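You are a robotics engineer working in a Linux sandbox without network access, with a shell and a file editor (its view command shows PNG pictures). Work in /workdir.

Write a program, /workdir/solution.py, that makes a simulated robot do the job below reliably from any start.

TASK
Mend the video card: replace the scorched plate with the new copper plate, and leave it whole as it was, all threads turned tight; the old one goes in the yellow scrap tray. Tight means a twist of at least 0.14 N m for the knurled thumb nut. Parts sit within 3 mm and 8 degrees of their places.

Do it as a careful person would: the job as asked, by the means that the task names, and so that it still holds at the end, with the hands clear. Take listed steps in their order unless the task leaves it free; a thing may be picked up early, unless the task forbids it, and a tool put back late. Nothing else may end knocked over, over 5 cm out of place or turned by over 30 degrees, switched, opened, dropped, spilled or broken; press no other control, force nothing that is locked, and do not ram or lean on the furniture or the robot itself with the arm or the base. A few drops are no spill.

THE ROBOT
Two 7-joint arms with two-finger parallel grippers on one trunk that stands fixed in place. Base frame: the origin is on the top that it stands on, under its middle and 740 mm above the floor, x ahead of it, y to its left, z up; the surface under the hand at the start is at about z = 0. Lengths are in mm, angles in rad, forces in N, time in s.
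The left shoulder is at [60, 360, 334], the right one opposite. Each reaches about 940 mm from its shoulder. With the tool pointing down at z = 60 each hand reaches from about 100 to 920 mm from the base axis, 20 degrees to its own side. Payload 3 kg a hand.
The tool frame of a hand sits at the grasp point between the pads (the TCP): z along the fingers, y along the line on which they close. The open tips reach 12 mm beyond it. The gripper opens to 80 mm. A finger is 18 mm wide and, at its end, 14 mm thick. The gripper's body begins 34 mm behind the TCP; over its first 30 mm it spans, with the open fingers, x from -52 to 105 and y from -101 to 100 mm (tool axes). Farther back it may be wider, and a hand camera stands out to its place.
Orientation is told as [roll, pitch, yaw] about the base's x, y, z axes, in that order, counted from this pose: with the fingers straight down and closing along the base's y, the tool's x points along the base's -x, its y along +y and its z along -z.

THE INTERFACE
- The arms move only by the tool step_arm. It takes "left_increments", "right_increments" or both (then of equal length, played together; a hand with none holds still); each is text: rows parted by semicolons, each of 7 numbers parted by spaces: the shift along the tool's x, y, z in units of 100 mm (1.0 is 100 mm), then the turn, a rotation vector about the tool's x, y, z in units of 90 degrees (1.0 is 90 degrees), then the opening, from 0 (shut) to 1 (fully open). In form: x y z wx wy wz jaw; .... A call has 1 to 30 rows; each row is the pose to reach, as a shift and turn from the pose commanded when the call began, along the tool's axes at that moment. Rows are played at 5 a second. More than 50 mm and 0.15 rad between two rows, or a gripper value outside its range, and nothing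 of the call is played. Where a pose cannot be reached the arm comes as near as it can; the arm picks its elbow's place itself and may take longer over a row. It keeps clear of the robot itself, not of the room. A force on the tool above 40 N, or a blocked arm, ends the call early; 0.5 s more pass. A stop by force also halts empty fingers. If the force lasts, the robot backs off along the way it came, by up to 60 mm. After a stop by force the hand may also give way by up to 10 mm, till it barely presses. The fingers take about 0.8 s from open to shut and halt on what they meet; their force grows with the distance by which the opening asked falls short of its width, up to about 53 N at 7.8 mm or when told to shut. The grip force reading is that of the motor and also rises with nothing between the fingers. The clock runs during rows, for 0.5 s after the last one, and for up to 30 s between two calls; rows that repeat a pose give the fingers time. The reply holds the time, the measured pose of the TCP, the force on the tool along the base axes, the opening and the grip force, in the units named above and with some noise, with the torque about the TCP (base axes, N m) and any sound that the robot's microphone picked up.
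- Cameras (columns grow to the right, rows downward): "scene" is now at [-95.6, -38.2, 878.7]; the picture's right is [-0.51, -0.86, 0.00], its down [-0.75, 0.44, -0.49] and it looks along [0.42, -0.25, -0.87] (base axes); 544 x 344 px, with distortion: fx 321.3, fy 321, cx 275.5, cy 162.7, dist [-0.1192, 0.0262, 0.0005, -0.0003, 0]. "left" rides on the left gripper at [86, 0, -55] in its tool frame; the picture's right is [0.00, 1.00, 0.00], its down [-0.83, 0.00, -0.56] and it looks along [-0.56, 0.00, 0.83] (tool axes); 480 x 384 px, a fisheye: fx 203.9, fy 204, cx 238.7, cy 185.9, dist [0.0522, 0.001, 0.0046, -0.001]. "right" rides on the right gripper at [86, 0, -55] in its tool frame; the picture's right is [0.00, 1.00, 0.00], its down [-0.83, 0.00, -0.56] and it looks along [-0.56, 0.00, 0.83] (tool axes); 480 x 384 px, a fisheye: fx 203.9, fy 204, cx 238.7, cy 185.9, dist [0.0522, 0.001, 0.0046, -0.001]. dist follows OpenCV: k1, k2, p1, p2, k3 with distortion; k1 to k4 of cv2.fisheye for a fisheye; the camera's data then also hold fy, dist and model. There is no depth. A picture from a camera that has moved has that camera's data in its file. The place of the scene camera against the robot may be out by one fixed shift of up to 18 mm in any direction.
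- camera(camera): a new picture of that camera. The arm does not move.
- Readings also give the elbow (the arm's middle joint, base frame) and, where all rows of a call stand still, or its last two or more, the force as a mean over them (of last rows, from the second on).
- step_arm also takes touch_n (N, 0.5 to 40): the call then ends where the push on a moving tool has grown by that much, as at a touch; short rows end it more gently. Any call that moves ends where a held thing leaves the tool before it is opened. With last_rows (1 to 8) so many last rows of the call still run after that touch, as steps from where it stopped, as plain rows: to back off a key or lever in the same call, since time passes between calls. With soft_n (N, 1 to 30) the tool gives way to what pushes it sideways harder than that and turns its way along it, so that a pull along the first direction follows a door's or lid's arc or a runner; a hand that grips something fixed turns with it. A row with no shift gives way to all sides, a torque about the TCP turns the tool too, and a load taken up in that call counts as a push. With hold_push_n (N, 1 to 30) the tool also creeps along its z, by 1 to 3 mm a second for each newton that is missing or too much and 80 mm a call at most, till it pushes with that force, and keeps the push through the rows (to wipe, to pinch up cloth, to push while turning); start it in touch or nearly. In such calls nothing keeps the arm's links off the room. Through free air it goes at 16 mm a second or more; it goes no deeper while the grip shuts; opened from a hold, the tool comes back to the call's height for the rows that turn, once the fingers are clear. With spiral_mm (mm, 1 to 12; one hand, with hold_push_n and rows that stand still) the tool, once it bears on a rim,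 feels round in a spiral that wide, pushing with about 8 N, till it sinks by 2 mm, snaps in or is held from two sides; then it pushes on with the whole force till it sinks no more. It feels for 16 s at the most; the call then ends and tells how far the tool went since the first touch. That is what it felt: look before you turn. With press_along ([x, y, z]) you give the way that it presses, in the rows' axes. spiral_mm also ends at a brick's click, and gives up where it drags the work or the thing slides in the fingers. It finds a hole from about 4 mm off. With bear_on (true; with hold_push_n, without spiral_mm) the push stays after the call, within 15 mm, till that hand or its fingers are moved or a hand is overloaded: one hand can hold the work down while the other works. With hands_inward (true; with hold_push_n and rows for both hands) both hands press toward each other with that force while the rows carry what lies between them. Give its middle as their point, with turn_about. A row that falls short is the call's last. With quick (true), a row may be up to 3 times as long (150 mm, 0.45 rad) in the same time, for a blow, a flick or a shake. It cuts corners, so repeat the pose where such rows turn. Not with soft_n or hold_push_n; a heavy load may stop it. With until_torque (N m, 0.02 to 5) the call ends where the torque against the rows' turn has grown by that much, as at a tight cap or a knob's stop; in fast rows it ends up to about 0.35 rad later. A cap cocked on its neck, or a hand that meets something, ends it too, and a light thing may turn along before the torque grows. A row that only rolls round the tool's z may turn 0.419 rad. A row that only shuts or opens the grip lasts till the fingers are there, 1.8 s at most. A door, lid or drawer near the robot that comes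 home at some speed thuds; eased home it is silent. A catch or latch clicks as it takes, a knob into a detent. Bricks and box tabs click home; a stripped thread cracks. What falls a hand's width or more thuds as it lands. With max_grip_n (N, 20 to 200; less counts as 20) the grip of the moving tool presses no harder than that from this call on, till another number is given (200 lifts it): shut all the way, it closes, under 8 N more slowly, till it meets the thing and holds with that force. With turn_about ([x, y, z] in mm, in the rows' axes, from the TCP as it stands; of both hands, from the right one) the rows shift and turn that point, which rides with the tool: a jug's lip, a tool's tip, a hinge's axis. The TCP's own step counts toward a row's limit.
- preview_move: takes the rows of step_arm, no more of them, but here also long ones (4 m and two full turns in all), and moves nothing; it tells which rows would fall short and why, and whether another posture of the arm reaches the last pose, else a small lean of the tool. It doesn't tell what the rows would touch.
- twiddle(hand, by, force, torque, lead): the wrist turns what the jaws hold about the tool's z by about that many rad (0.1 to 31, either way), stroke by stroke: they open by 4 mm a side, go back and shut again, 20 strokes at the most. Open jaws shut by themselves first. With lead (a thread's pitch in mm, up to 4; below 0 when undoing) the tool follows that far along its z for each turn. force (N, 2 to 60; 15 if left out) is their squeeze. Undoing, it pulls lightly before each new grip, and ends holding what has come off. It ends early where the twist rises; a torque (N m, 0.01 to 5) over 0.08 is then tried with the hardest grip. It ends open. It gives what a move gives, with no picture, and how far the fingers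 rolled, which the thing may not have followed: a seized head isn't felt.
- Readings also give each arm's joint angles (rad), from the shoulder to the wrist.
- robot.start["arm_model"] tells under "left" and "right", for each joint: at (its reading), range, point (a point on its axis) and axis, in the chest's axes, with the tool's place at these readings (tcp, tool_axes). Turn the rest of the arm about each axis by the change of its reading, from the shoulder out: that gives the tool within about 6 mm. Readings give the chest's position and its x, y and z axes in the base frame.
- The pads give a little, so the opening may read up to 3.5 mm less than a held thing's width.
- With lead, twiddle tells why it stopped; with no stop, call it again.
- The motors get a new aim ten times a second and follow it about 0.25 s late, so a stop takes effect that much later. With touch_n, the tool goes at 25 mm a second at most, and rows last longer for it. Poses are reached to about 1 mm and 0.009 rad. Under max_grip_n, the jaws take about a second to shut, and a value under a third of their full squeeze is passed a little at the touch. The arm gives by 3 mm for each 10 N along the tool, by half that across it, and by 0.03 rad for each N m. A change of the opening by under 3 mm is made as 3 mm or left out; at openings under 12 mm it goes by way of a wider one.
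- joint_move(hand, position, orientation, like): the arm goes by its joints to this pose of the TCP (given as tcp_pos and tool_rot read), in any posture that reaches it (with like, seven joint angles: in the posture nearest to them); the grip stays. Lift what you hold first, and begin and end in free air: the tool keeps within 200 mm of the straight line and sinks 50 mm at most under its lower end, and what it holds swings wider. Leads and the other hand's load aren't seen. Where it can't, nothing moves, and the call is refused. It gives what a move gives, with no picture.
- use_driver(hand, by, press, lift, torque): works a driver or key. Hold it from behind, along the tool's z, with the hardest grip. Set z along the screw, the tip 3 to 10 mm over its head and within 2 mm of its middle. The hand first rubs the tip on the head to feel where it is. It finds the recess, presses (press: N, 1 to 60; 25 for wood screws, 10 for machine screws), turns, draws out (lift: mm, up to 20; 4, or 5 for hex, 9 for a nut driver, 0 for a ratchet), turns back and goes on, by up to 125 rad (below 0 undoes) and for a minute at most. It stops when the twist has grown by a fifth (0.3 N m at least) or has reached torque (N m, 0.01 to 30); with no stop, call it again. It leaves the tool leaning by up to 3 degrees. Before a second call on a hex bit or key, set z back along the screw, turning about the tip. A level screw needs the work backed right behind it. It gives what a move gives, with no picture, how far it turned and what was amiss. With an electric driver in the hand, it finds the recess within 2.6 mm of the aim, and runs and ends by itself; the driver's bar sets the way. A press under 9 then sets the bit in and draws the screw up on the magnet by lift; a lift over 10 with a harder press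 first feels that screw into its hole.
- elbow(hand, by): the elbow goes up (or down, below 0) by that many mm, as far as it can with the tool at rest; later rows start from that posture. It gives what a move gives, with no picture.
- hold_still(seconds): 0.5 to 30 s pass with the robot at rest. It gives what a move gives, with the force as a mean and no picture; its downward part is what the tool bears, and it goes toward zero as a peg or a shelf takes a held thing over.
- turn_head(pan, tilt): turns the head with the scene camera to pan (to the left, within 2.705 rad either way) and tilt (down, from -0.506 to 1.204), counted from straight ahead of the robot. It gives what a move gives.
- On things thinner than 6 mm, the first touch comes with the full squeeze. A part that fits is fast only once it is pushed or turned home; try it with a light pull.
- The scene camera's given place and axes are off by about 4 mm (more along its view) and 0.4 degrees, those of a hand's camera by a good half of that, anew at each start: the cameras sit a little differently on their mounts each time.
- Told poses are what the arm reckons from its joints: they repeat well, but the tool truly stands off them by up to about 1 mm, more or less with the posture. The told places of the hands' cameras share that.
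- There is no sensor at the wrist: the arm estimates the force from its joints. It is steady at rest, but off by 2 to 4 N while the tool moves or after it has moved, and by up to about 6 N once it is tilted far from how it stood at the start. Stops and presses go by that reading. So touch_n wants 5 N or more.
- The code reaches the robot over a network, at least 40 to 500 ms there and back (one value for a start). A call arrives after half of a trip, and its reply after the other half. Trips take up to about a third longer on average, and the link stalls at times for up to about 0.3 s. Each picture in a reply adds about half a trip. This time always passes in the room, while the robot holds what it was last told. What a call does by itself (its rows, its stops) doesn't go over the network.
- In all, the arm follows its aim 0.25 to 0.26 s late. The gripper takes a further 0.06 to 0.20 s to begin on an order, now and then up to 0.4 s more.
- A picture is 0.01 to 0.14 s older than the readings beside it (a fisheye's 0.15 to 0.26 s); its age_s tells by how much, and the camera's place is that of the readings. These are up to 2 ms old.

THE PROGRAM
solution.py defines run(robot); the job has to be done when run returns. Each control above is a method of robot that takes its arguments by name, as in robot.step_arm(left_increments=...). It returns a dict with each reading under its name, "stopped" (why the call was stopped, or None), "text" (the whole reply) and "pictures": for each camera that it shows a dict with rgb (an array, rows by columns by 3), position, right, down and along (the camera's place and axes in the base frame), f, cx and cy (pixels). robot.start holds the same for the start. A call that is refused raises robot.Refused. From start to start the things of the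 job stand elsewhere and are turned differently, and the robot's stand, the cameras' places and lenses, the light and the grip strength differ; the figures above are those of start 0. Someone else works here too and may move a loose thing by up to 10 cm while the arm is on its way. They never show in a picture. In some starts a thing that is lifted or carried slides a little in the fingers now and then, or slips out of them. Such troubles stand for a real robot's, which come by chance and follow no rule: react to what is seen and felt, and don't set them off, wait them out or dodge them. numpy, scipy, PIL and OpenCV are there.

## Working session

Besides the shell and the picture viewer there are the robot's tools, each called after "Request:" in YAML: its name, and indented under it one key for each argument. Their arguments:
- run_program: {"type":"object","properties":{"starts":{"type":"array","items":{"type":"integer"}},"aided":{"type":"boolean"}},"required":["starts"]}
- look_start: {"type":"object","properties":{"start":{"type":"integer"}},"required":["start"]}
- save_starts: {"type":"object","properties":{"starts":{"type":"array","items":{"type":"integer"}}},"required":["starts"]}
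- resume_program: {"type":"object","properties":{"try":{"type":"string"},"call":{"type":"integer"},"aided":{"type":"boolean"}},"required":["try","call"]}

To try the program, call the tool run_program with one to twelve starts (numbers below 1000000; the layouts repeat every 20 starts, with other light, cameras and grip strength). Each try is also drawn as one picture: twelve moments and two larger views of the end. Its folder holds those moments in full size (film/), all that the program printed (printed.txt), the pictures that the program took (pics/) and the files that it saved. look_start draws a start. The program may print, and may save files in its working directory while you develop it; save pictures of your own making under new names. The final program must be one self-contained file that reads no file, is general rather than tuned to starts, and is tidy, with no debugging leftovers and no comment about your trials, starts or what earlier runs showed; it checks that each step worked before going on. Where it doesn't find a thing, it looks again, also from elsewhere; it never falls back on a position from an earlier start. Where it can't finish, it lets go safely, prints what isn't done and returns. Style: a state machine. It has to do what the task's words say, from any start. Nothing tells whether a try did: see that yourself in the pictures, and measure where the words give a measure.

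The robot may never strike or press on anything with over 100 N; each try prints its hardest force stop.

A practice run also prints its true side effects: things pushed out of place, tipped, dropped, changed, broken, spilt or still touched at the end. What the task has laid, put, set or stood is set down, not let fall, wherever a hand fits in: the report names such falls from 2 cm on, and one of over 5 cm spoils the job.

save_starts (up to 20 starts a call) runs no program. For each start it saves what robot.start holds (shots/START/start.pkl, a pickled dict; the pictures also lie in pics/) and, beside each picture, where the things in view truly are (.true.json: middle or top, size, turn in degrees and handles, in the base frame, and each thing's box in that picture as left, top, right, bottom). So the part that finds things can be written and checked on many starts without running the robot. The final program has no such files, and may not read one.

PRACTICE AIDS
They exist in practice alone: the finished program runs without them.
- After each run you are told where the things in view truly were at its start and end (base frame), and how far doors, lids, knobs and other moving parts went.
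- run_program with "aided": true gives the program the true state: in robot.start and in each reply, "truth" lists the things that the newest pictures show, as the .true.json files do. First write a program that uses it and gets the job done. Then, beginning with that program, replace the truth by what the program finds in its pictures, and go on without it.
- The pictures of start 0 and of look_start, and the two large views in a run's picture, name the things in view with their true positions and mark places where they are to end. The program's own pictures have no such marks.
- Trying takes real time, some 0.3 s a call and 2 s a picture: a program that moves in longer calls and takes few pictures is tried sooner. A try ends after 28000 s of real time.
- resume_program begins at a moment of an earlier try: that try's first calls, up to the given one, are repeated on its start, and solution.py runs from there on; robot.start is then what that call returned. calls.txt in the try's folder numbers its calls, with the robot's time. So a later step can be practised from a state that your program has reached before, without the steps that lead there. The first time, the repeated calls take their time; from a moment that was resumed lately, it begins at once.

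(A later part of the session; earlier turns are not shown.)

```bash
cd /workdir; sed -n 1805,1836p runs/033_start35/trace.txt | cut -c1-520; echo; sed -n 52,62p runs/033_start16/trace.txt | cut -c1-300
```

```text
   #622 t1275 r joint_move  [215.0, -87.1, 115.0] [0.002, 0.002, -2.096] F [0.3, 0.9, 1.1] Mz 0.1 w 51.0 [-1.28 -0.33  2.19  2.48 -2.59 -0.53 -0.6 ] dev 0.08 stops so far: 12
   #624 t1277 r rows5  [215.0, -87.3, 54.2] [0.002, 0.002, -2.1] F [1.1, 0.1, -1.5] Mz 0.07 w 51.0 [-1.55 -0.45  2.42  2.5  -2.33 -0.4  -0.88]  stops so far: 12
   #625 picture 47 copper [219.0, -79.0, 16.0] y60.0 t0
  fit NEW_PLATE 1 [220.48 -78.31  19.    -0.     0.    59.79] q0.95 moved [ 0.54 -0.27  0.    0.    0.    0.11]
   #626 t1278 r rows1  [215.5, -87.2, 42.3] [0.002, 0.002, -2.1] F [-0.2, -0.7, -0.7] Mz 0.06 w 51.0 [-1.61 -0.47  2.48  2.5  -2.29 -0.38 -0.93]  stops so far: 12
   #627 t1279 r rows5 {'touch_n': 7} [216.1, -87.4, 28.3] [0.002, 0.002, -2.1] F [-1.1, -0.6, 0.0] Mz 0.04 w 51.0 [-1.68 -0.49  2.55  2.51 -2.23 -0.34 -1.  ]  stops so far: 12
   #628 t1280 r rows3  [214.6, -87.1, 28.0] [0.002, 0.002, -2.1] F [-0.8, -0.1, 0.1] Mz 0.09 w 51.0 [-1.68 -0.49  2.55  2.51 -2.23 -0.34 -1.  ]  stops so far: 12
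   #629 t1282 r rows3  [215.4, -86.2, 27.5] [0.002, 0.002, -2.1] F [-0.5, -1.5, 0.8] Mz 0.01 w 51.0 [-1.68 -0.5   2.55  2.5  -2.23 -0.34 -1.  ]  stops so far: 12
   #630 t1283 r rows3  [215.3, -87.3, 28.0] [-0.007, -0.001, -2.091] F [0.4, -1.8, 0.1] Mz -0.04 w 51.0 [-1.69 -0.49  2.55  2.51 -2.23 -0.35 -1.02]  stops so far: 12
   #631 t1284 r rows3 {'max_grip_n': 20} [215.4, -87.3, 28.0] [-0.007, -0.001, -2.091] F [0.7, -2.1, 0.5] Mz -0.03 w 39.4 [-1.69 -0.5   2.55  2.51 -2.23 -0.35 -1.02]  stops so far: 12
   #632 t1286 r rows3 {'max_grip_n': 200} [215.4, -87.3, 28.0] [-0.007, -0.001, -2.091] F [0.1, -1.7, 0.0] Mz -0.02 w 39.0 [-1.69 -0.5   2.55  2.51 -2.23 -0.35 -1.02]  stops so far: 12
   #633 t1288 r rows7 {'touch_n': 14, 'max_grip_n': 200} [215.2, -86.9, 53.3] [-0.007, -0.001, -2.091] F [1.0, 0.0, -2.3] Mz -0.07 w 39.0 [-1.55 -0.46  2.42  2.5  -2.31 -0.41 -0.92]  stops so far: 12
   #634 picture 48 copper [220.0, -79.0, 41.0] y60.0 t0
  fit NEW_PLATE 1 [221.01 -78.28  44.47   0.38   0.05  59.94] q0.94 moved [ 0.04 -0.81  0.18 -0.06 -0.14 -0.25]
  slide 0.23 [  10.34    0.      8.99 -180.     -0.      0.09]
  plans 3 0.2s [-1.55 -0.46  2.42  2.5  -2.31 -0.41 -0.92] slack -3.5
   #636 t1292 r rows17  [33.8, -130.5, 61.3] [-0.001, 0.0, -0.792] F [0.6, -0.5, -2.2] Mz -0.1 w 39.0 [-0.96 -0.25  2.43  2.76 -2.43 -0.25 -1.56]  stops so far: 12
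   #637 picture 49 copper [27.0, -124.0, 49.0] y135.0 t0
  fit NEW_PLATE 1 [  28.63 -122.55   53.      0.09   -0.03  134.4 ] q0.90 moved [-1.04 -1.91  0.7  -0.05 -0.01 -0.22]
  slide 1.26 [  10.34    0.      8.99 -180.     -0.      0.09]
   #638 t1294 r rows5 {'touch_n': 7} [33.8, -130.3, 36.0] [-0.001, -0.002, -0.792] F [0.4, 0.1, -1.8] Mz 0.03 w 39.0 [-1.31 -0.29  2.74  2.78 -2.27 -0.15 -1.77]  stops so far: 12
   #639 t1295 r rows3  [33.5, -129.9, 36.4] [-0.004, -0.002, -0.782] F [0.0, 0.3, -1.7] Mz -0.01 w 39.0 [-1.3  -0.29  2.73  2.77 -2.27 -0.15 -1.78]  stops so far: 12
   #640 t1296 r rows7 {'touch_n': 5.0} [33.2, -129.9, 32.3] [-0.004, -0.002, -0.782] F [-0.2, 0.4, 0.4] Mz 0.05 w 39.0 [-1.37 -0.3   2.79  2.77 -2.27 -0.13 -1.8 ]  stops so far: 12 | stopped in row 4 (right hand): the force on the tool changed by as much as was asked; the commanded pose now lies on the row's line, as far along as the tool got
   #641 t1299 r rows3 {'hold_push_n': 5.0, 'spiral_mm': 3} [31.6, -130.0, 32.0] [-0.005, 0.0, -0.784] F [-0.9, -0.7, 1.3] Mz -0.08 w 39.0 [-1.38 -0.3   2.8   2.77 -2.26 -0.13 -1.8 ]  the right tool went since the first touch: [-1.1, 0.1, 0.1] | stops so far: 13, the hardest at 92 N | stopped in row 3 (right hand): the force on the tool passed its limit at 92 N (the readings are from after the stop); the commanded pose is now the measured o
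  insert False over 3.01 [ 1.34  1.43  3.01  0.29 -0.06  0.15]
PRINT Trouble at "fit the copper plate": the copper plate does not go into its place.
== RECOVER copper plate right t1299
  plans 8 1.8s [-1.38 -0.3   2.8   2.77 -2.26 -0.13 -1.8 ] slack 5.3
   #643 t1308 r rows26  [343.4, -221.7, 53.8] [0.005, -0.005, -0.269] F [-1.2, -0.3, -1.5] Mz -0.13 w 39.0 [-2.23 -0.43  2.52  2.48 -2.43 -0.38 -3.21]  stops so far: 13, the hardest at 92 N
   #644 t1309 r rows6 {'touch_n': 6} [344.2, -221.7, 24.4] [0.003, -0.004, -0.262] F [-0.4, -0.5, -0.9] Mz 0.2 w 39.0 [-2.38 -0.49  2.66  2.48 -2.34 -0.31 -3.33]  stops so far: 13, the hardest at 92 N
   #645 t1311 r rows11 {'touch_n': 6} [344.0, -221.0, 15.2] [0.003, -0.004, -0.262] F [-0.5, -1.1, 0.3] Mz 0.07 w 39.0 [-2.42 -0.51  2.7   2.47 -2.32 -0.29 -3.36]  stops so far: 13, the hardest at 92 N | stopped in row 6 (right hand): the force on the tool changed by as much as was asked; the commanded pose now lies on the row's line, as far along as the tool got
   #646 t1313 r rows3  [344.0, -221.0, 15.2] [0.003, -0.004, -0.262] F [-0.4, -1.0, -0.3] Mz 0.06 w 51.0 [-2.42 -0.51  2.7   2.48 -2.32 -0.29 -3.36]  stops so far: 13, the hardest at 92 N

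   #40 t61 r joint_move  [163.9, -26.7, 119.7] [-0.206, -0.335, 2.164] F [0.8, -1.3, 1.1] Mz -0.07 w 80.0 [ 0.1  -0.34  1.43  2.86  1.81  0.35 -2.3 ] dev 0.01 
   #41 t62 r joint_move  [155.9, -64.5, 115.2] [0.002, -0.2, 2.225] F [-1.7, 1.5, 1.7] Mz -0.08 w 80.0 [ 0.13 -0.57  1.36  2.94  1.39  0.71 -2.  ] dev 0.06 
   #43 t63 r rows3  [155.8, -64.4, 111.2] [0.002, -0.202, 2.224] F [-1.5, 0.9, 2.6] Mz -0.01 w 37.5 [ 0.1  -0.55  1.38  2.93  1.4   0.69 -2.01]  
   #44 picture 9 nut [35.0, -185.0, 64.0] y45.0 t0; nut [156.0, -63.0, 64.0] y45.0 t0
  fit NUT 1 [155.41 -63.88  76.    -0.     0.    44.82] q1.00 moved [ 0.21  0.64  0.    0.   -0.   -0.  ]
   #45 t64 r rows1  [155.8, -64.5, 99.7] [0.003, -0.202, 2.224] F [-1.0, -0.2, 2.8] Mz -0.09 w 37.5 [ 0.03 -0.5   1.47  2.92  1.44  0.63 -2.06]  
   #46 t67 r rows9 {'touch_n': 7} [155.3, -64.6, 69.4] [0.002, -0.202, 2.224] F [0.7, -0.1, 2.6] Mz -0.12 w 37.5 [-0.25 -0.46  1.76  2.88  1.59  0.57 -2.19]  
   #47 t68 r rows1 {'max_grip_n': 20} [156.8, -63.5, 70.3] [-0.002, -0.202, 2.223] F [0.2, -0.5, 1.6] Mz 0.07 w 19.6 [-0.25 -0.46  1.76  2.87  1.58  0.57 -2.19]  stops so far: 1, the hardest at 50 N | stopped in row 1 (right hand): the force on the tool passed its limit at 50 N (the readings are fro
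   #48 t72 r rows14 {'max_grip_n': 200} [157.2, -62.3, 70.5] [-0.007, -0.197, -2.494] F [3.5, 3.0, 2.5] Mz -0.23 w 19.3 [-0.37 -0.44  1.8   2.8   1.02  0.68 -3.32]  stops so far: 1, the hardest at 50 N
   #49 t76 r rows14  [156.1, -63.4, 69.2] [0.002, -0.202, 2.218] F [-0.2, 0.4, 1.8] Mz -0.1 w 32.4 [-0.26 -0.46  1.77  2.87  1.59  0.57 -2.18]  stops so far: 1, the hardest at 50 N
   #50 t78 r rows1 {'max_grip_n': 20} [156.6, -63.2, 69.1] [0.002, -0.203, 2.22] F [-0.5, 3.7, 1.7] Mz -0.04 w 19.8 [-0.26 -0.46  1.77  2.87  1.59  0.57 -2.19]  stops so far: 1, the hardest at 50 N
```

```bash
cd /workdir; python3 dev/tr.py 033_start113 | cut -c1-420; n=$(grep -n "does not go into" runs/033_start113/trace.txt | head -1 | cut -d: -f1); sed -n "$((n-24)),$((n+1))p" runs/033_start113/trace.txt | cut -c1-330
```

```text
1 SURVEY None r t0
62 UNDO_NUT first r t70 N[244.2 -465.1 76.0]q0.94 p10(245,-466,89 y-75 t1) N[244.7 -465.9 101.8]q0.83 slide0.80
131 PARK_NUT first r t213 p11(246,-634,12 y-75 t0) N[244.3 -632.8 24.0]q1.00
142 UNDO_NUT second r t238 N[245.2 -293.6 76.0]q0.97 p13(245,-294,88 y-8 t0) N[244.4 -294.5 100.4]q1.00 slide0.13
218 PARK_NUT second r t387 p14(243,-64,12 y-38 t0)(246,-634,12 y-75 t0) N[244.5 -63.4 24.0]q1.00
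227 PARK_COOLER shroud r t402 S[243.9 -378.2 52.0]q0.98 S[244.3 -378.2 105.6]q0.96 slide0.37 S[4.1 -691.3 29.0]q0.95
257 PARK_COOLER heat sink r t450 S[244.6 -378.4 48.0]q0.81 S[244.3 -378.4 104.6]q0.87 slide0.75 S[155.0 -108.6 28.0]q0.83
289 SCRAP_OLD_PLATE scorched plate r t499 O[246.3 -378.8 20.0]q0.87 O[245.8 -376.9 43.8]q1.00 slide0.34 T[364.4 -667.5 24.0]q0.66 O[366.7 -662.6 10.0]q1.00
325 FIT_NEW_PLATE copper plate r t573 N[145.1 -584.4 19.0]q1.00 N[145.7 -583.4 45.4]q0.91 slide0.50 N[243.9 -380.6 66.0]q0.87 slide1.24 insert True 1.29 N[241.0 -378.8 20.0]q0.71 !the copper plate is not where it was.
361 RECOVER copper plate r t630
423 FIT_NEW_PLATE copper plate r t656 N[241.8 -379.4 23.1]q0.89 N[240.9 -377.7 43.8]q0.89 slide1.22 N[243.5 -377.9 43.8]q0.91 slide1.11 insert False 2.76 !the copper plate does not go into its place.
455 RECOVER copper plate r t712 N[241.4 -558.5 6.0]q0.94
464 FIT_NEW_PLATE copper plate r t725 N[242.2 -557.4 6.0]q0.91 N[241.3 -555.6 46.1]q0.93 slide2.18 N[243.7 -378.1 66.6]q0.96 slide2.26 insert True 1.31 N[246.4 -379.4 20.0]q0.88
491 SEAT_COOLER heat sink r t760 S[155.6 -108.6 28.0]q0.87 S[156.7 -107.6 66.1]q0.90 slide0.37 S[243.9 -378.8 104.7]q0.86 slide0.90 insert False 3.33 !the heat sink does not go into its place.
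531 RECOVER heat sink r t818 S[154.1 -108.6 28.0]q0.86
540 SEAT_COOLER heat sink r t832 short short S[154.3 -108.0 28.0]q0.86 S[155.5 -106.8 65.5]q0.87 slide1.03 S[243.6 -378.7 104.9]q0.85 slide1.18 insert True 0.49 S[243.8 -378.4 48.0]q0.80
572 SEAT_COOLER shroud r t868 S[4.0 -691.9 29.0]q1.00 S[4.4 -691.6 66.8]q1.00 slide0.50 S[244.6 -376.9 105.1]q0.97 slide2.90 S[245.1 -379.5 105.6]q0.97 slide0.42 insert True 0.11 S[244.1 -379.1 52.0]q0.74
612 SET_NUT second r t916 p52(243,-64,12 y-38 t0) N[244.0 -61.6 24.0]q0.97 p53(243,-64,50 y-38 t0) N[243.8 -62.1 62.4]q0.70 slide0.25 !the second nut slipped out of the fingers.
637 RECOVER second r t953 p54(234,-152,9 y-27 t90) p56(234,-152,9 y-27 t90)(246,-634,12 y-75 t0)
954 SET_NUT second r t986 noplan p58(234,-152,9 y-27 t90) L[233.1 -153.6 19.0]q0.79 p59(233,-152,47 y-28 t90) L[232.5 -153.4 57.5]q0.96 slide0.90 noplan p60(242,-293,89 y22 t0)(246,-634,12 y-75 t0) L[243.6 -281.6 91.0]q0.78 slide2.06 insert True -1.65 p61(245,-294,68 y23 t0)
1328 TIGHTEN_NUT second r t1121 p64(245,-294,68 y23 t0)(246,-634,12 y-75 t0) N[244.9 -294.3 81.0]q0.88 !The second nut is tight with 0.52 N m.
1438 SET_NUT first r t1456 p65(246,-634,12 y-75 t0) N[243.6 -633.6 24.0]q0.84 p66(247,-635,50 y-76 t0) N[244.2 -634.4 62.5]q1.00 slide0.62 p67(245,-465,89 y-76 t0) N[243.0 -464.8 100.9]q0.89 slide0.43 insert True -0.70 p68(245,-466,68 y-78 t0) N[244.2 -464.2 81.0]q1.00
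1476 TIGHTEN_NUT first r t1505 N[244.8 -464.0 81.0]q0.97 !The first nut is tight with 0.29 N m.
1579 INSPECT None r t1707 !The card is mended.
   #333 t685 r joint_move  [363.3, -542.9, 149.2] [0.307, 0.326, 0.847] F [0.3, 0.7, -0.3] Mz 0.0 w 80.0 [-1.36 -0.04  0.91  2.6  -0.23  0.97 -1.08] dev 0.12 
   #334 t686 r joint_move  [341.2, -444.4, 145.4] [0.217, 0.469, 0.478] F [-0.1, 0.9, 0.3] Mz 0.08 w 80.0 [-1.37 -0.27  1.2   2.71  0.14  1.04 -0.78] dev 0.05 
   #335 t687 r joint_move  [292.0, -381.9, 114.8] [0.002, 0.576, 0.007] F [2.2, 2.4, -0.6] Mz 0.17 w 80.0 [-1.34 -0.5   1.44  2.83  0.51  1.09 -0.49] dev 0.05 
   #337 t690 r rows7  [247.2, -377.8, 61.5] [0.002, 0.585, 0.007] F [0.7, 1.9, -0.1] Mz -0.01 w 51.0 [-1.57 -0.39  1.75  2.94  0.57  0.85 -0.47]  
   #338 picture 31 copper [240.0, -380.0, 19.0] y-90.0 t6
  fit NEW_PLATE 1 [ 241.77 -379.37   23.12    0.      0.     91.45] q0.89 moved [-1.8  -2.73  0.    0.    0.    1.3 ]
   #339 t691 r rows1  [250.4, -379.5, 49.7] [0.004, 0.578, 0.026] F [-0.7, 1.5, -0.2] Mz 0.19 w 51.0 [-1.71 -0.4   1.9   2.93  0.6   0.81 -0.51]  
   #340 t692 r rows5 {'touch_n': 7} [249.6, -379.4, 34.9] [0.004, 0.578, 0.026] F [0.5, 2.1, -0.9] Mz 0.08 w 51.0 [-1.83 -0.45  2.05  2.91  0.68  0.77 -0.56]  
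   #341 t695 r rows3 {'max_grip_n': 20} [249.3, -380.6, 34.8] [-0.005, 0.578, 0.021] F [-1.0, -1.9, 0.1] Mz 0.08 w 39.1 [-1.83 -0.45  2.05  2.91  0.68  0.77 -0.55]  
   #342 t696 r rows3 {'max_grip_n': 200} [249.4, -380.6, 34.8] [-0.005, 0.58, 0.021] F [0.5, -4.8, 0.6] Mz 0.0 w 38.9 [-1.83 -0.45  2.05  2.91  0.68  0.78 -0.55]  
   #343 t698 r rows6 {'touch_n': 14, 'max_grip_n': 200} [249.7, -378.9, 55.7] [0.002, 0.581, 0.024] F [0.2, 2.1, -1.5] Mz 0.03 w 38.9 [-1.64 -0.39  1.83  2.93  0.58  0.82 -0.49]  
   #344 picture 32 copper [240.0, -378.0, 40.0] y-90.0 t6
  fit NEW_PLATE 1 [ 240.87 -377.69   43.78    0.12   -0.15   90.82] q0.89 moved [ 1.39  1.2  -0.25 -0.08 -0.07 -0.5 ]
  slide 1.22 [ -0.05   0.    13.93 108.39 108.39  32.35]
  plans 3 0.0s [-1.64 -0.39  1.83  2.93  0.58  0.82 -0.49] slack 12.6
   #346 t700 r rows5  [252.0, -379.6, 56.1] [0.002, 0.58, 0.0] F [-0.4, 2.4, -2.1] Mz 0.0 w 38.9 [-1.66 -0.39  1.83  2.92  0.58  0.83 -0.48]  
   #347 picture 33 copper [242.0, -378.0, 40.0] y-91.0 t6
  fit NEW_PLATE 1 [ 243.54 -377.94   43.75   -0.07   -0.09   89.73] q0.91 moved [ 1.63  0.87 -0.67 -0.1   0.08 -0.21]
  slide 1.11 [ -0.05   0.    13.93 108.39 108.39  32.35]
   #348 t702 r rows4 {'touch_n': 7} [251.2, -379.5, 38.6] [0.002, 0.581, 0.0] F [0.6, 1.7, 0.2] Mz 0.05 w 38.9 [-1.83 -0.42  2.02  2.91  0.65  0.78 -0.52]  
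   #349 t703 r rows3  [252.0, -379.8, 38.7] [0.002, 0.581, 0.0] F [1.3, 2.2, -0.2] Mz -0.02 w 38.9 [-1.83 -0.42  2.03  2.9   0.65  0.79 -0.52]  
   #350 t704 r rows7 {'touch_n': 5.0} [252.2, -380.4, 36.3] [0.002, 0.58, 0.0] F [0.8, 1.3, -0.7] Mz 0.1 w 38.9 [-1.85 -0.43  2.05  2.9   0.66  0.78 -0.53]  stopped in row 4 (right hand): the force on the tool changed by as much as was asked; the commanded pose now lies on the row's line, as far along as the tool got
   #351 t712 r rows3 {'hold_push_n': 5.0, 'spiral_mm': 3} [251.2, -381.0, 34.4] [-0.007, 0.585, 0.028] F [1.8, 1.8, -1.1] Mz 0.08 w 38.9 [-1.85 -0.45  2.06  2.9   0.66  0.78 -0.55]  the right tool went since the first touch: [-0.9, -0.2, -1.5] | stopped in row 3 (right hand): it sank and bears again, or is held from two sides; t
  insert False over 2.76 [-1.6   0.47  2.76  0.28  0.34  1.82]
PRINT Trouble at "fit the copper plate": the copper plate does not go into its place.
== RECOVER copper plate right t712
```

```bash
cd /workdir; sed -n 338,361p runs/033_start113/trace.txt | cut -c1-330; echo ...; sed -n 474,491p runs/033_start113/trace.txt | cut -c1-330;  grep -E "calibrated" runs/033_*/trace.txt | cut -c6-200; grep -h "insert" runs/033_*/trace.txt | head -0
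```

```text
   #295 t592 r rows7 {'touch_n': 14, 'max_grip_n': 200} [151.9, -588.0, 56.5] [0.0, 0.581, -0.483] F [0.9, 2.2, -2.7] Mz 0.0 w 38.9 [-0.75  0.12 -0.29  2.84 -0.4   0.73 -0.19]  
   #296 picture 26 copper [145.0, -584.0, 42.0] y-117.0 t0
  fit NEW_PLATE 1 [ 145.66 -583.38   45.37   -0.06   -0.03   62.34] q0.91 moved [ 1.19 -0.08  0.47 -0.06  0.    0.01]
  slide 0.50 [  0.11   0.    13.95 108.36 108.36  32.39]
  plans 3 0.1s [-0.75  0.12 -0.29  2.84 -0.4   0.73 -0.19] slack 9.0
   #298 t597 r rows18  [251.6, -379.6, 76.6] [-0.001, 0.58, -0.002] F [0.7, 0.2, -1.2] Mz -0.08 w 38.9 [-0.21 -0.05  0.14  2.97 -0.05  0.8  -0.03]  
   #299 picture 27 copper [243.0, -379.0, 62.0] y-89.0 t0
  fit NEW_PLATE 1 [ 243.94 -380.6    66.03   -0.42   -0.54   90.9 ] q0.87 moved [-1.01 -0.08  1.04 -0.55 -0.12  0.99]
  slide 1.24 [  0.11   0.    13.95 108.36 108.36  32.39]
   #300 t600 r rows7 {'touch_n': 7} [251.5, -379.9, 39.0] [-0.003, 0.58, -0.002] F [1.0, 2.0, 0.3] Mz 0.15 w 38.9 [-0.22  0.13  0.13  2.94 -0.11  0.66  0.02]  
   #301 t601 r rows3  [252.2, -379.7, 38.6] [-0.003, 0.58, -0.002] F [-0.1, 1.4, -1.1] Mz 0.08 w 38.9 [-0.22  0.13  0.13  2.94 -0.11  0.65  0.02]  
   #302 t602 r rows3  [252.1, -379.9, 38.4] [0.007, 0.582, 0.003] F [0.7, 2.1, -0.1] Mz 0.13 w 38.9 [-0.22  0.13  0.13  2.94 -0.1   0.66  0.01]  
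   #303 t604 r rows3  [251.4, -378.7, 38.8] [-0.003, 0.579, -0.002] F [0.8, 0.7, -1.6] Mz 0.24 w 38.9 [-0.22  0.13  0.13  2.94 -0.11  0.65  0.02]  
   #304 t605 r rows3  [251.5, -380.2, 38.3] [-0.003, 0.579, -0.002] F [1.3, 2.1, -0.4] Mz 0.07 w 38.9 [-0.22  0.13  0.12  2.94 -0.11  0.65  0.02]  
   #305 t606 r rows3  [252.1, -380.3, 38.9] [0.007, 0.583, 0.003] F [0.5, 1.7, -1.9] Mz -0.09 w 38.9 [-0.22  0.13  0.13  2.94 -0.1   0.66  0.01]  
   #306 t608 r rows7 {'touch_n': 5.0} [252.6, -380.1, 33.8] [0.007, 0.583, 0.003] F [1.5, 0.9, -0.2] Mz 0.17 w 38.9 [-0.22  0.15  0.12  2.93 -0.11  0.64  0.01]  stopped in row 5 (right hand): the force on the tool changed by as much as was asked; the commanded pose now lies on the row's line, as far along as the tool got
   #307 t625 r rows3 {'hold_push_n': 5.0, 'spiral_mm': 3} [248.2, -380.2, 32.8] [0.0, 0.593, -0.001] F [-1.3, -4.5, 5.5] Mz 0.18 w 38.9 [-0.21  0.16  0.11  2.94 -0.12  0.64  0.02]  the right tool went since the first touch: [-4.4, 0.0, -0.9]
  insert True over 1.29 [-0.48  3.72  1.29  0.69 -0.   -0.06]
   #308 t627 r rows3  [248.2, -380.2, 32.7] [0.0, 0.591, -0.002] F [0.6, 1.4, 0.5] Mz 0.11 w 51.0 [-0.21  0.16  0.11  2.94 -0.12  0.64  0.02]  
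   #309 t630 r rows12  [293.6, -384.0, 114.5] [0.0, 0.59, -0.001] F [0.6, 1.5, -0.8] Mz 0.09 w 51.0 [-0.2  -0.1   0.13  2.84 -0.03  0.99 -0.05]  
   #310 picture 28 copper [240.0, -380.0, 19.0] y-90.0 t6
  fit NEW_PLATE 1 [ 240.99 -378.83   20.     -0.     -0.     90.78] q0.71 moved [ 0.89  3.04 -0.   -0.   -0.    0.77]
PRINT Trouble at "fit the copper plate": the copper plate is not where it was.
== RECOVER copper plate right t630
...
   #367 t740 r rows9 {'touch_n': 14, 'max_grip_n': 200} [249.9, -557.0, 56.1] [-0.002, 0.578, -0.011] F [-0.2, 1.7, -1.8] Mz 0.09 w 38.9 [-2.38 -0.54  1.98  2.78  0.37  0.72 -0.83]  
   #368 picture 36 copper [241.0, -556.0, 41.0] y-90.0 t0
  fit NEW_PLATE 1 [ 241.35 -555.59   46.1    -0.21   -0.04   89.91] q0.93 moved [ 1.34  0.45  2.12 -0.05  0.01  0.47]
  slide 2.18 [  0.17   0.    14.58 108.4  108.4   32.35]
  plans 3 0.1s [-2.38 -0.54  1.98  2.78  0.37  0.72 -0.83] slack 11.1
   #370 t744 r rows16  [252.4, -379.6, 76.5] [0.001, 0.578, 0.0] F [1.7, 2.3, -0.7] Mz 0.04 w 38.9 [-1.43 -0.44  1.59  2.94  0.58  0.92 -0.49]  
   #371 picture 37 copper [243.0, -379.0, 62.0] y-89.0 t0
  fit NEW_PLATE 1 [ 243.74 -378.11   66.56   -0.1    -0.15   90.59] q0.96 moved [ 1.47  0.55  2.17 -0.05  0.02  0.62]
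  slide 2.26 [  0.17   0.    14.58 108.4  108.4   32.35]
   #372 t747 r rows7 {'touch_n': 7} [252.2, -379.5, 39.1] [0.0, 0.579, 0.0] F [0.9, 1.4, -0.3] Mz 0.02 w 38.9 [-1.8  -0.45  2.    2.9   0.69  0.81 -0.55]  
   #373 t748 r rows7 {'touch_n': 5.0} [252.3, -379.2, 34.9] [0.0, 0.578, 0.0] F [-0.2, 2.0, -0.2] Mz 0.04 w 38.9 [-1.83 -0.47  2.05  2.9   0.71  0.8  -0.56]  stopped in row 5 (right hand): the force on the tool changed by as much as was asked; the commanded pose now lies on the row's line, as far along as the tool got
   #374 t756 r rows3 {'hold_push_n': 5.0, 'spiral_mm': 3} [254.8, -381.1, 33.4] [-0.002, 0.581, -0.004] F [0.7, 0.7, 0.6] Mz 0.0 w 38.9 [-1.85 -0.48  2.06  2.88  0.72  0.8  -0.57]  the right tool went since the first touch: [2.5, -1.6, -1.5] | stopped in row 3 (right hand): it sank and bears again, or is held from two sides; the
  insert True over 1.31 [-1.38 -2.63  1.31  0.06  0.1  -0.17]
   #375 t757 r rows3  [254.7, -381.1, 33.3] [-0.002, 0.581, -0.004] F [0.5, 0.6, -0.2] Mz -0.01 w 51.0 [-1.85 -0.48  2.06  2.88  0.72  0.8  -0.57]  
   #376 t760 r rows11  [293.4, -385.1, 115.2] [-0.002, 0.581, -0.004] F [-1.8, 1.7, -0.8] Mz 0.02 w 51.0 [-1.36 -0.48  1.44  2.82  0.48  1.09 -0.47]  
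   #377 picture 38 copper [245.0, -380.0, 17.0] y-90.0 t0
  fit NEW_PLATE 1 [ 246.44 -379.41   20.     -0.      0.     90.17] q0.88 moved [ 0.3  -2.41  0.    0.   -0.    0.16]
== SEAT_COOLER heat sink right t760
033_start1/trace.txt:  calibrated [ 244.86 -280.69   52.      0.      0.     89.92] [-0.28  1.75 -3.78 -0.23 -0.08 -0.06]
033_start1/trace.txt:  calibrated [ 244.5  -280.61   52.      0.     -0.    -90.11] [-0.34  2.25 -4.93  0.1   0.25  0.67]
033_start100/trace.txt:  calibrated [ 244.3  -279.85   52.     -0.      0.     90.01] [ 0.67  0.16 -4.93 -0.17  0.1   0.07]
033_start100/trace.txt:  calibrated [ 244.25 -279.79   52.      0.     -0.    -89.97] [ 0.53  1.18 -5.64  1.59  0.32  0.34]
033_start102/trace.txt:  calibrated [ 246.55 -281.29   52.     -0.      0.     90.17] [-0.47 -0.79  0.35 -0.12 -0.09 -0.05]
033_start102/trace.txt:  calibrated [ 246.88 -280.2    52.      0.      0.    -89.66] [-1.92 -0.14 -0.71 -0.68  1.94  1.34]
033_start104/trace.txt:  calibrated [258.26 193.76  52.    -0.     0.    45.07] [ 2.52  0.69  5.51 -0.31  0.16  0.08]
033_start104/trace.txt:  calibrated [ 258.97  193.45   52.     -0.     -0.   -134.9 ] [0.24 1.49 4.84 0.11 4.35 2.6 ]
033_start104/trace.txt:  calibrated [ 258.51  196.3    52.     -0.     -0.   -135.29] [ 0.27 -2.02  2.71  0.18  2.36  1.7 ]
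033_start105/trace.txt:  calibrated [194.25  69.95  52.     0.    -0.    89.86] [ 1.3   2.34  1.94 -0.44  0.15  0.09]
033_start105/trace.txt:  calibrated [194.45  69.9   52.     0.    -0.   -90.17] [ 1.19  2.02  0.51 -2.45  0.57  0.3 ]
033_start111/trace.txt:  calibrated [ 245.85 -379.27   52.      0.      0.     89.9 ] [-0.51 -0.41  0.86 -0.12 -0.03 -0.01]
033_start111/trace.txt:  calibrated [ 246.32 -379.43   52.      0.     -0.    -90.05] [-1.98  0.9   0.18  0.87  3.14  1.23]
033_start113/trace.txt:  calibrated [ 246.21 -377.38   52.      0.     -0.     90.16] [-0.05  0.34  5.73 -0.4   0.06  0.04]
033_start113/trace.txt:  calibrated [ 244.09 -379.6    52.     -0.     -0.    -89.99] [-0.04  2.44  3.51  0.35 -3.07 -0.07]
033_start15/trace.txt:  calibrated [  23.16 -124.05   52.     -0.     -0.     44.92] [ 3.7   3.49 -1.39 -0.31  0.18  0.08]
033_start15/trace.txt:  calibrated [  23.25 -123.59   52.      0.     -0.     44.94] [ 2.75  5.08 -1.45  2.97  2.18  1.38]
033_start16/trace.txt:  calibrated [  94.77 -124.46   52.     -0.      0.     44.94] [ 1.8  -3.5   0.04 -0.14  0.04  0.  ]
033_start16/trace.txt:  calibrated [  94.9  -124.81   52.     -0.      0.     44.85] [ 0.78 -2.34 -1.68  1.07  2.3   2.04]
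033_start16/trace.txt:  calibrated [  94.44 -123.42   52.      0.      0.     45.05] [ 1.89  0.93 -1.42 -1.87  2.39  1.63]
033_start3/trace.txt:  calibrated [ 245.96 -280.96   52.      0.      0.     89.88] [ 2.07  0.76  1.71 -0.35  0.01 -0.01]
033_start3/trace.txt:  calibrated [ 246.01 -281.41   52.      0.     -0.    -90.06] [ 1.43  2.06 -0.85  0.44  1.27  0.65]
033_start35/trace.txt:  calibrated [  26.05 -122.57   52.     -0.     -0.     44.9 ] [ 0.87  1.02  1.37 -0.36  0.12  0.08]
033_start35/trace.txt:  calibrated [  26.12 -122.63   52.     -0.     -0.     44.89] [-0.2   2.58  0.73  2.74  2.61  1.59]
033_start6/trace.txt:  calibrated [258.6  194.5   52.     0.     0.    45.07] [-1.78  0.09 -4.09 -0.22 -0.04  0.01]
033_start6/trace.txt:  calibrated [ 258.67  194.34   52.     -0.     -0.   -134.86] [-2.14  1.13 -6.48  0.07  0.64  0.41]
```

```bash
cd /workdir; sed -n 1836,1885p runs/033_start35/trace.txt | cut -c1-260 | grep -v joint_move; grep -A12 "== FIT_NEW" runs/033_start16/trace.txt | head -0; for r in 033_start{1,3,6,16,35,100,102,104,105,111,113} 029_start{40,41,44,45,51,53,54,56,57,58}; do echo -n "$r "; awk '/^== /{on=($2=="FIT_NEW_PLATE")} on&&/^  slide/{s=$0} on&&/^  plans/{p=$NF} on&&/first touch/{match($0,/first touch: \[[^]]*\]/); f=substr($0,RSTART+12,RLENGTH-12)} on&&/^  insert/{print s,"slack",p,f,$0; f=""}' runs/$r/trace.txt | cut -c1-200; done
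```

```text
   #646 t1313 r rows3  [344.0, -221.0, 15.2] [0.003, -0.004, -0.262] F [-0.4, -1.0, -0.3] Mz 0.06 w 51.0 [-2.42 -0.51  2.7   2.48 -2.32 -0.29 -3.36]  stops so far: 13, the hardest at 92 N
   #647 t1316 r rows12  [343.5, -221.1, 114.9] [0.003, -0.004, -0.262] F [0.2, -3.5, -2.0] Mz -0.06 w 51.0 [-1.93 -0.32  2.25  2.47 -2.63 -0.52 -2.99]  stops so far: 13, the hardest at 92 N
   #648 picture 50 copper [335.0, -219.0, 3.0] y165.0 t0
  fit NEW_PLATE 1 [ 336.56 -217.93    6.      0.     -0.    164.89] q1.00 moved [-2.32 -1.01  0.   -0.   -0.   -0.09]
== FIT_NEW_PLATE copper plate right t1316
  plans 15 9.2s [-1.09 -0.39  1.68  2.65 -2.76 -0.2   0.55] slack 0.2
   #654 t1335 r rows6  [336.4, -218.0, 43.1] [0.002, 0.398, 2.88] F [0.9, 0.0, -0.5] Mz -0.02 w 51.0 [-1.73 -0.37  2.28  2.67 -2.49  0.04  0.22]  stops so far: 13, the hardest at 92 N
   #655 picture 51 copper [335.0, -219.0, 3.0] y165.0 t0
  fit NEW_PLATE 1 [ 336.32 -217.86    6.      0.     -0.    165.05] q1.00 moved [ 0.25 -0.01  0.   -0.   -0.    0.16]
   #656 t1336 r rows1  [336.8, -218.1, 30.5] [0.003, 0.398, 2.88] F [2.3, -1.3, -0.4] Mz -0.11 w 51.0 [-1.83 -0.39  2.39  2.65 -2.51  0.08  0.26]  stops so far: 13, the hardest at 92 N
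   #657 t1338 r rows5 {'touch_n': 7} [336.7, -218.3, 16.0] [0.002, 0.398, 2.88] F [-0.2, -0.3, -0.3] Mz 0.04 w 51.0 [-1.93 -0.43  2.5   2.63 -2.55  0.11  0.32]  stops so far: 13, the hardest at 92 N
   #658 t1339 r rows3  [335.4, -217.3, 16.2] [0.002, 0.398, 2.88] F [-0.6, 1.5, -0.2] Mz -0.03 w 51.0 [-1.92 -0.43  2.5   2.64 -2.55  0.11  0.31]  stops so far: 13, the hardest at 92 N
   #659 t1340 r rows3  [336.6, -218.6, 16.0] [0.002, 0.398, 2.88] F [-0.9, 0.6, -0.2] Mz 0.05 w 51.0 [-1.93 -0.43  2.5   2.63 -2.55  0.11  0.31]  stops so far: 13, the hardest at 92 N
   #660 t1341 r rows3  [336.5, -217.1, 16.5] [-0.005, 0.403, 2.883] F [0.4, 0.2, -0.7] Mz 0.0 w 51.0 [-1.93 -0.42  2.51  2.64 -2.56  0.12  0.32]  stops so far: 13, the hardest at 92 N
   #661 t1342 r rows3  [335.9, -218.1, 15.6] [-0.005, 0.403, 2.883] F [0.6, -0.5, -1.6] Mz -0.02 w 51.0 [-1.94 -0.42  2.51  2.64 -2.56  0.13  0.32]  stops so far: 13, the hardest at 92 N
   #662 t1343 r rows3  [336.6, -218.1, 16.4] [0.005, 0.405, 2.878] F [0.0, -3.1, -1.8] Mz 0.12 w 51.0 [-1.91 -0.43  2.49  2.64 -2.54  0.11  0.31]  stops so far: 13, the hardest at 92 N
   #663 t1345 r rows3 {'max_grip_n': 20} [336.6, -218.0, 16.3] [0.005, 0.405, 2.88] F [0.2, -2.9, -1.3] Mz 0.12 w 39.1 [-1.91 -0.43  2.49  2.64 -2.54  0.11  0.3 ]  stops so far: 13, the hardest at 92 N
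   #664 t1346 r rows3 {'max_grip_n': 200} [336.6, -218.0, 16.3] [0.005, 0.405, 2.88] F [0.0, -3.0, -1.7] Mz 0.13 w 38.9 [-1.91 -0.43  2.48  2.64 -2.53  0.11  0.3 ]  stops so far: 13, the hardest at 92 N
   #665 t1348 r rows9 {'touch_n': 14, 'max_grip_n': 200} [336.6, -218.1, 54.1] [0.005, 0.405, 2.878] F [-1.1, 0.1, -3.8] Mz -0.12 w 38.9 [-1.61 -0.36  2.15  2.69 -2.44  0.02  0.16]  stops so far: 13, the hardest at 92 N
   #666 picture 52 copper [335.0, -218.0, 41.0] y165.0 t0
  fit NEW_PLATE 1 [ 336.07 -217.93   44.11    0.06    0.36  164.92] q0.66 moved [ 0.25 -0.07  0.31 -0.01 -0.01  0.13]
  slide 0.40 [ -4.34   0.     9.35   0.   156.8    0.  ]
  plans 0 0.1s
   #667 t1350 r rows3  [336.5, -217.6, 115.0] [0.004, 0.401, 2.881] F [-1.2, 1.7, -1.3] Mz -0.22 w 38.9 [-1.05 -0.43  1.56  2.7  -2.46 -0.21  0.17]  stops so far: 13, the hardest at 92 N
  plans 6 0.1s [ 0.47 -0.47  1.48  2.81 -2.77 -0.25  0.83] slack 5.8
   #676 t1362 r rows5  [26.6, -122.6, 54.5] [0.002, 0.407, -2.356] F [-0.7, 1.5, -1.1] Mz -0.13 w 38.9 [-0.   -0.4   1.91  2.84 -2.49 -0.    0.53]  stops so far: 13, the hardest at 92 N
   #677 picture 53 copper [26.0, -123.0, 41.0] y-135.0 t0
  fit NEW_PLATE 1 [  26.87 -122.36   44.61    0.11   -0.09 -134.88] q0.98 moved [-0.65  0.    0.4  -0.01 -0.06  0.15]
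  slide 0.77 [ -4.34   0.     9.35   0.   156.8    0.  ]
   #678 t1363 r rows4 {'touch_n': 7} [25.8, -122.2, 37.4] [0.002, 0.407, -2.356] F [0.8, 0.5, -0.9] Mz -0.05 w 38.9 [-0.2  -0.39  2.1   2.83 -2.48  0.06  0.52]  stops so far: 13, the hardest at 92 N
   #679 t1364 r rows3  [26.7, -122.2, 37.1] [0.002, 0.407, -2.356] F [1.3, 0.1, -1.5] Mz -0.06 w 38.9 [-0.2  -0.39  2.11  2.83 -2.48  0.07  0.52]  stops so far: 13, the hardest at 92 N
   #680 t1366 r rows7 {'touch_n': 5.0} [26.2, -122.8, 32.4] [0.002, 0.407, -2.356] F [0.8, -1.2, -1.8] Mz -0.08 w 38.9 [-0.26 -0.39  2.16  2.82 -2.48  0.08  0.52]  stops so far: 13, the hardest at 92 N | stopped in row 5 (right hand): the force on the tool cha
   #681 t1383 r rows3 {'hold_push_n': 5.0, 'spiral_mm': 3} [25.7, -122.8, 29.7] [0.004, 0.407, -2.36] F [0.8, 0.6, -1.2] Mz -0.14 w 38.9 [-0.3  -0.39  2.2   2.83 -2.44  0.1   0.47]  the right tool went since the first touch: [-0.3, -0.1, -0.8] | stops so far: 
  insert True over -0.60 [ 0.74 -0.23 -0.6   0.21  0.11 -0.24]
   #682 t1384 r rows3  [25.7, -122.8, 29.7] [0.004, 0.407, -2.36] F [0.8, 0.5, -0.5] Mz -0.15 w 50.9 [-0.3  -0.39  2.2   2.83 -2.44  0.1   0.47]  stops so far: 13, the hardest at 92 N
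   #683 t1387 r rows10  [25.8, -122.5, 114.8] [0.019, 0.401, -2.354] F [0.3, 0.9, -1.9] Mz -0.14 w 50.9 [ 0.48 -0.54  1.38  2.85 -2.48 -0.27  0.48]  stops so far: 13, the hardest at 92 N
   #684 picture 54 copper [25.0, -124.0, 17.0] y-135.0 t0
  fit NEW_PLATE 1 [  25.65 -123.2    20.      0.     -0.   -135.05] q0.97 moved [ 0.78 -0.02  0.    0.   -0.    0.02]
== SEAT_COOLER heat sink right t1387
033_start1   slide 1.25 [  2.88   0.    16.31   0.   144.48   0.  ] slack 15.6  [0.1, 0.6, -0.8]   insert True over 1.28 [ 0.65  0.85  1.28 -0.23 -0.12  0.4 ]
033_start3   slide 1.21 [ -0.15   0.    14.38 108.42 108.42  32.31] slack 14.2  [0.7, 1.9, -2.8]   insert True over 0.78 [ 2.57 -0.88  0.78 -0.07  0.19  0.8 ]
033_start6   slide 1.08 [  3.05   0.    16.89 107.02 107.02  34.17] slack 7.5  [0.0, -0.3, 0.0]   insert True over 0.83 [-0.48 -0.59  0.83  0.17  0.09 -0.17]
033_start16   slide 0.51 [   0.25    0.      7.6  -180.     -0.      0.36] slack 6.8  [-0.3, 0.5, -2.0]   insert True over 0.00 [ 0.44  0.81  0.    0.11 -0.11  0.07]
033_start35   slide 1.26 [  10.34    0.      8.99 -180.     -0.      0.09] slack -3.5  [-1.1, 0.1, 0.1]   insert False over 3.01 [ 1.34  1.43  3.01  0.29 -0.06  0.15]
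  slide 0.77 [ -4.34   0.     9.35   0.   156.8    0.  ] slack 5.8  [-0.3, -0.1, -0.8]   insert True over -0.60 [ 0.74 -0.23 -0.6   0.21  0.11 -0.24]
033_start100   slide 0.99 [ -0.16   0.    13.99 108.47 108.47  32.25] slack 15.6  [1.1, 0.0, -1.3]   insert True over 0.74 [ 0.2  -1.67  0.74  0.29  0.    0.75]
033_start102   slide 1.14 [  2.54   0.    16.53   0.   144.59   0.  ] slack 16.5  [-0.9, 0.2, -1.9]   insert True over 0.50 [-0.23  0.51  0.5   0.19 -0.51  0.31]
033_start104   slide 1.05 [  2.3   -0.    13.87 113.01 113.01  25.81] slack 9.0    insert True over 1.41 [-0.55 -0.34  1.41  0.06 -0.21 -0.  ]
033_start105   slide 1.25 [ -3.92   0.     9.2  114.65 114.65  23.3 ] slack 12.6    insert True over 0.00 [ 0.35 -0.6   0.    0.11 -0.11  0.06]
033_start111   slide 2.31 [  0.13   0.    14.66 108.43 108.43  32.3 ] slack 9.0  [-0.2, -0.2, 0.0]   insert True over 0.38 [-0.47  0.76  0.38 -0.11 -0.    0.74]
033_start113   slide 1.24 [  0.11   0.    13.95 108.36 108.36  32.39] slack 9.0  [-4.4, 0.0, -0.9]   insert True over 1.29 [-0.48  3.72  1.29  0.69 -0.   -0.06]
  slide 1.11 [ -0.05   0.    13.93 108.39 108.39  32.35] slack 12.6  [-0.9, -0.2, -1.5]   insert False over 2.76 [-1.6   0.47  2.76  0.28  0.34  1.82]
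  slide 2.26 [  0.17   0.    14.58 108.4  108.4   32.35] slack 11.1  [2.5, -1.6, -1.5]   insert True over 1.31 [-1.38 -2.63  1.31  0.06  0.1  -0.17]
029_start40   slide 1.32 [  4.11   0.    12.79   0.   162.81   0.  ] slack 7.0  [0.6, -0.4, 0.0]   insert True over 0.89 [-0.64 -0.38  0.89  0.22 -0.06 -0.58]
029_start41   slide 1.71 [  2.34   0.    13.44   0.   154.33   0.  ] slack 2.0  [0.1, 0.5, -2.2]   insert True over 0.06 [ 0.64 -1.46  0.06 -0.    0.46  0.39]
029_start44   slide 1.06 [ -4.81   0.     9.56 111.27 111.27  28.35] slack 9.0  [0.0, -0.2, -0.1]   insert True over -0.40 [-0.61 -0.34 -0.4  -0.29 -0.15 -0.79]
029_start45   slide 1.28 [ -3.87   0.     9.44 114.75 114.75  23.14] slack 13.4    insert True over -0.00 [-0.06 -0.37 -0.   -0.   -0.16  0.02]
029_start51   slide 1.88 [  2.01   0.    13.98 112.9  112.9   25.96] slack 9.3  [-1.3, -2.1, -2.6]   insert True over 0.62 [-1.79  1.23  0.62 -0.57  0.26 -0.17]
029_start53   slide 1.76 [  1.97   0.    14.5  112.97 112.97  25.86] slack 9.0  [-0.3, 0.4, 0.0]   insert True over 0.22 [ 0.59  0.27  0.22 -0.57  0.   -0.05]
029_start54   slide 2.24 [  1.85   0.    13.99 113.01 113.01  25.81] slack 7.9  [0.1, -0.2, -0.9]   insert True over 0.65 [-0.25 -0.26  0.65  0.4   0.    0.67]
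029_start56   slide 0.89 [   0.15    0.      7.5  -127.28  127.28   -0.  ] slack 6.4  [-0.1, 0.0, -2.3]   insert True over -0.10 [-0.17 -0.51 -0.1  -0.    0.06  0.14]
029_start57   slide 1.12 [  1.91   0.    13.91 113.01 113.01  25.81] slack 9.0    insert True over 0.81 [-0.34  0.35  0.81  0.06 -0.15  0.07]
029_start58 
```

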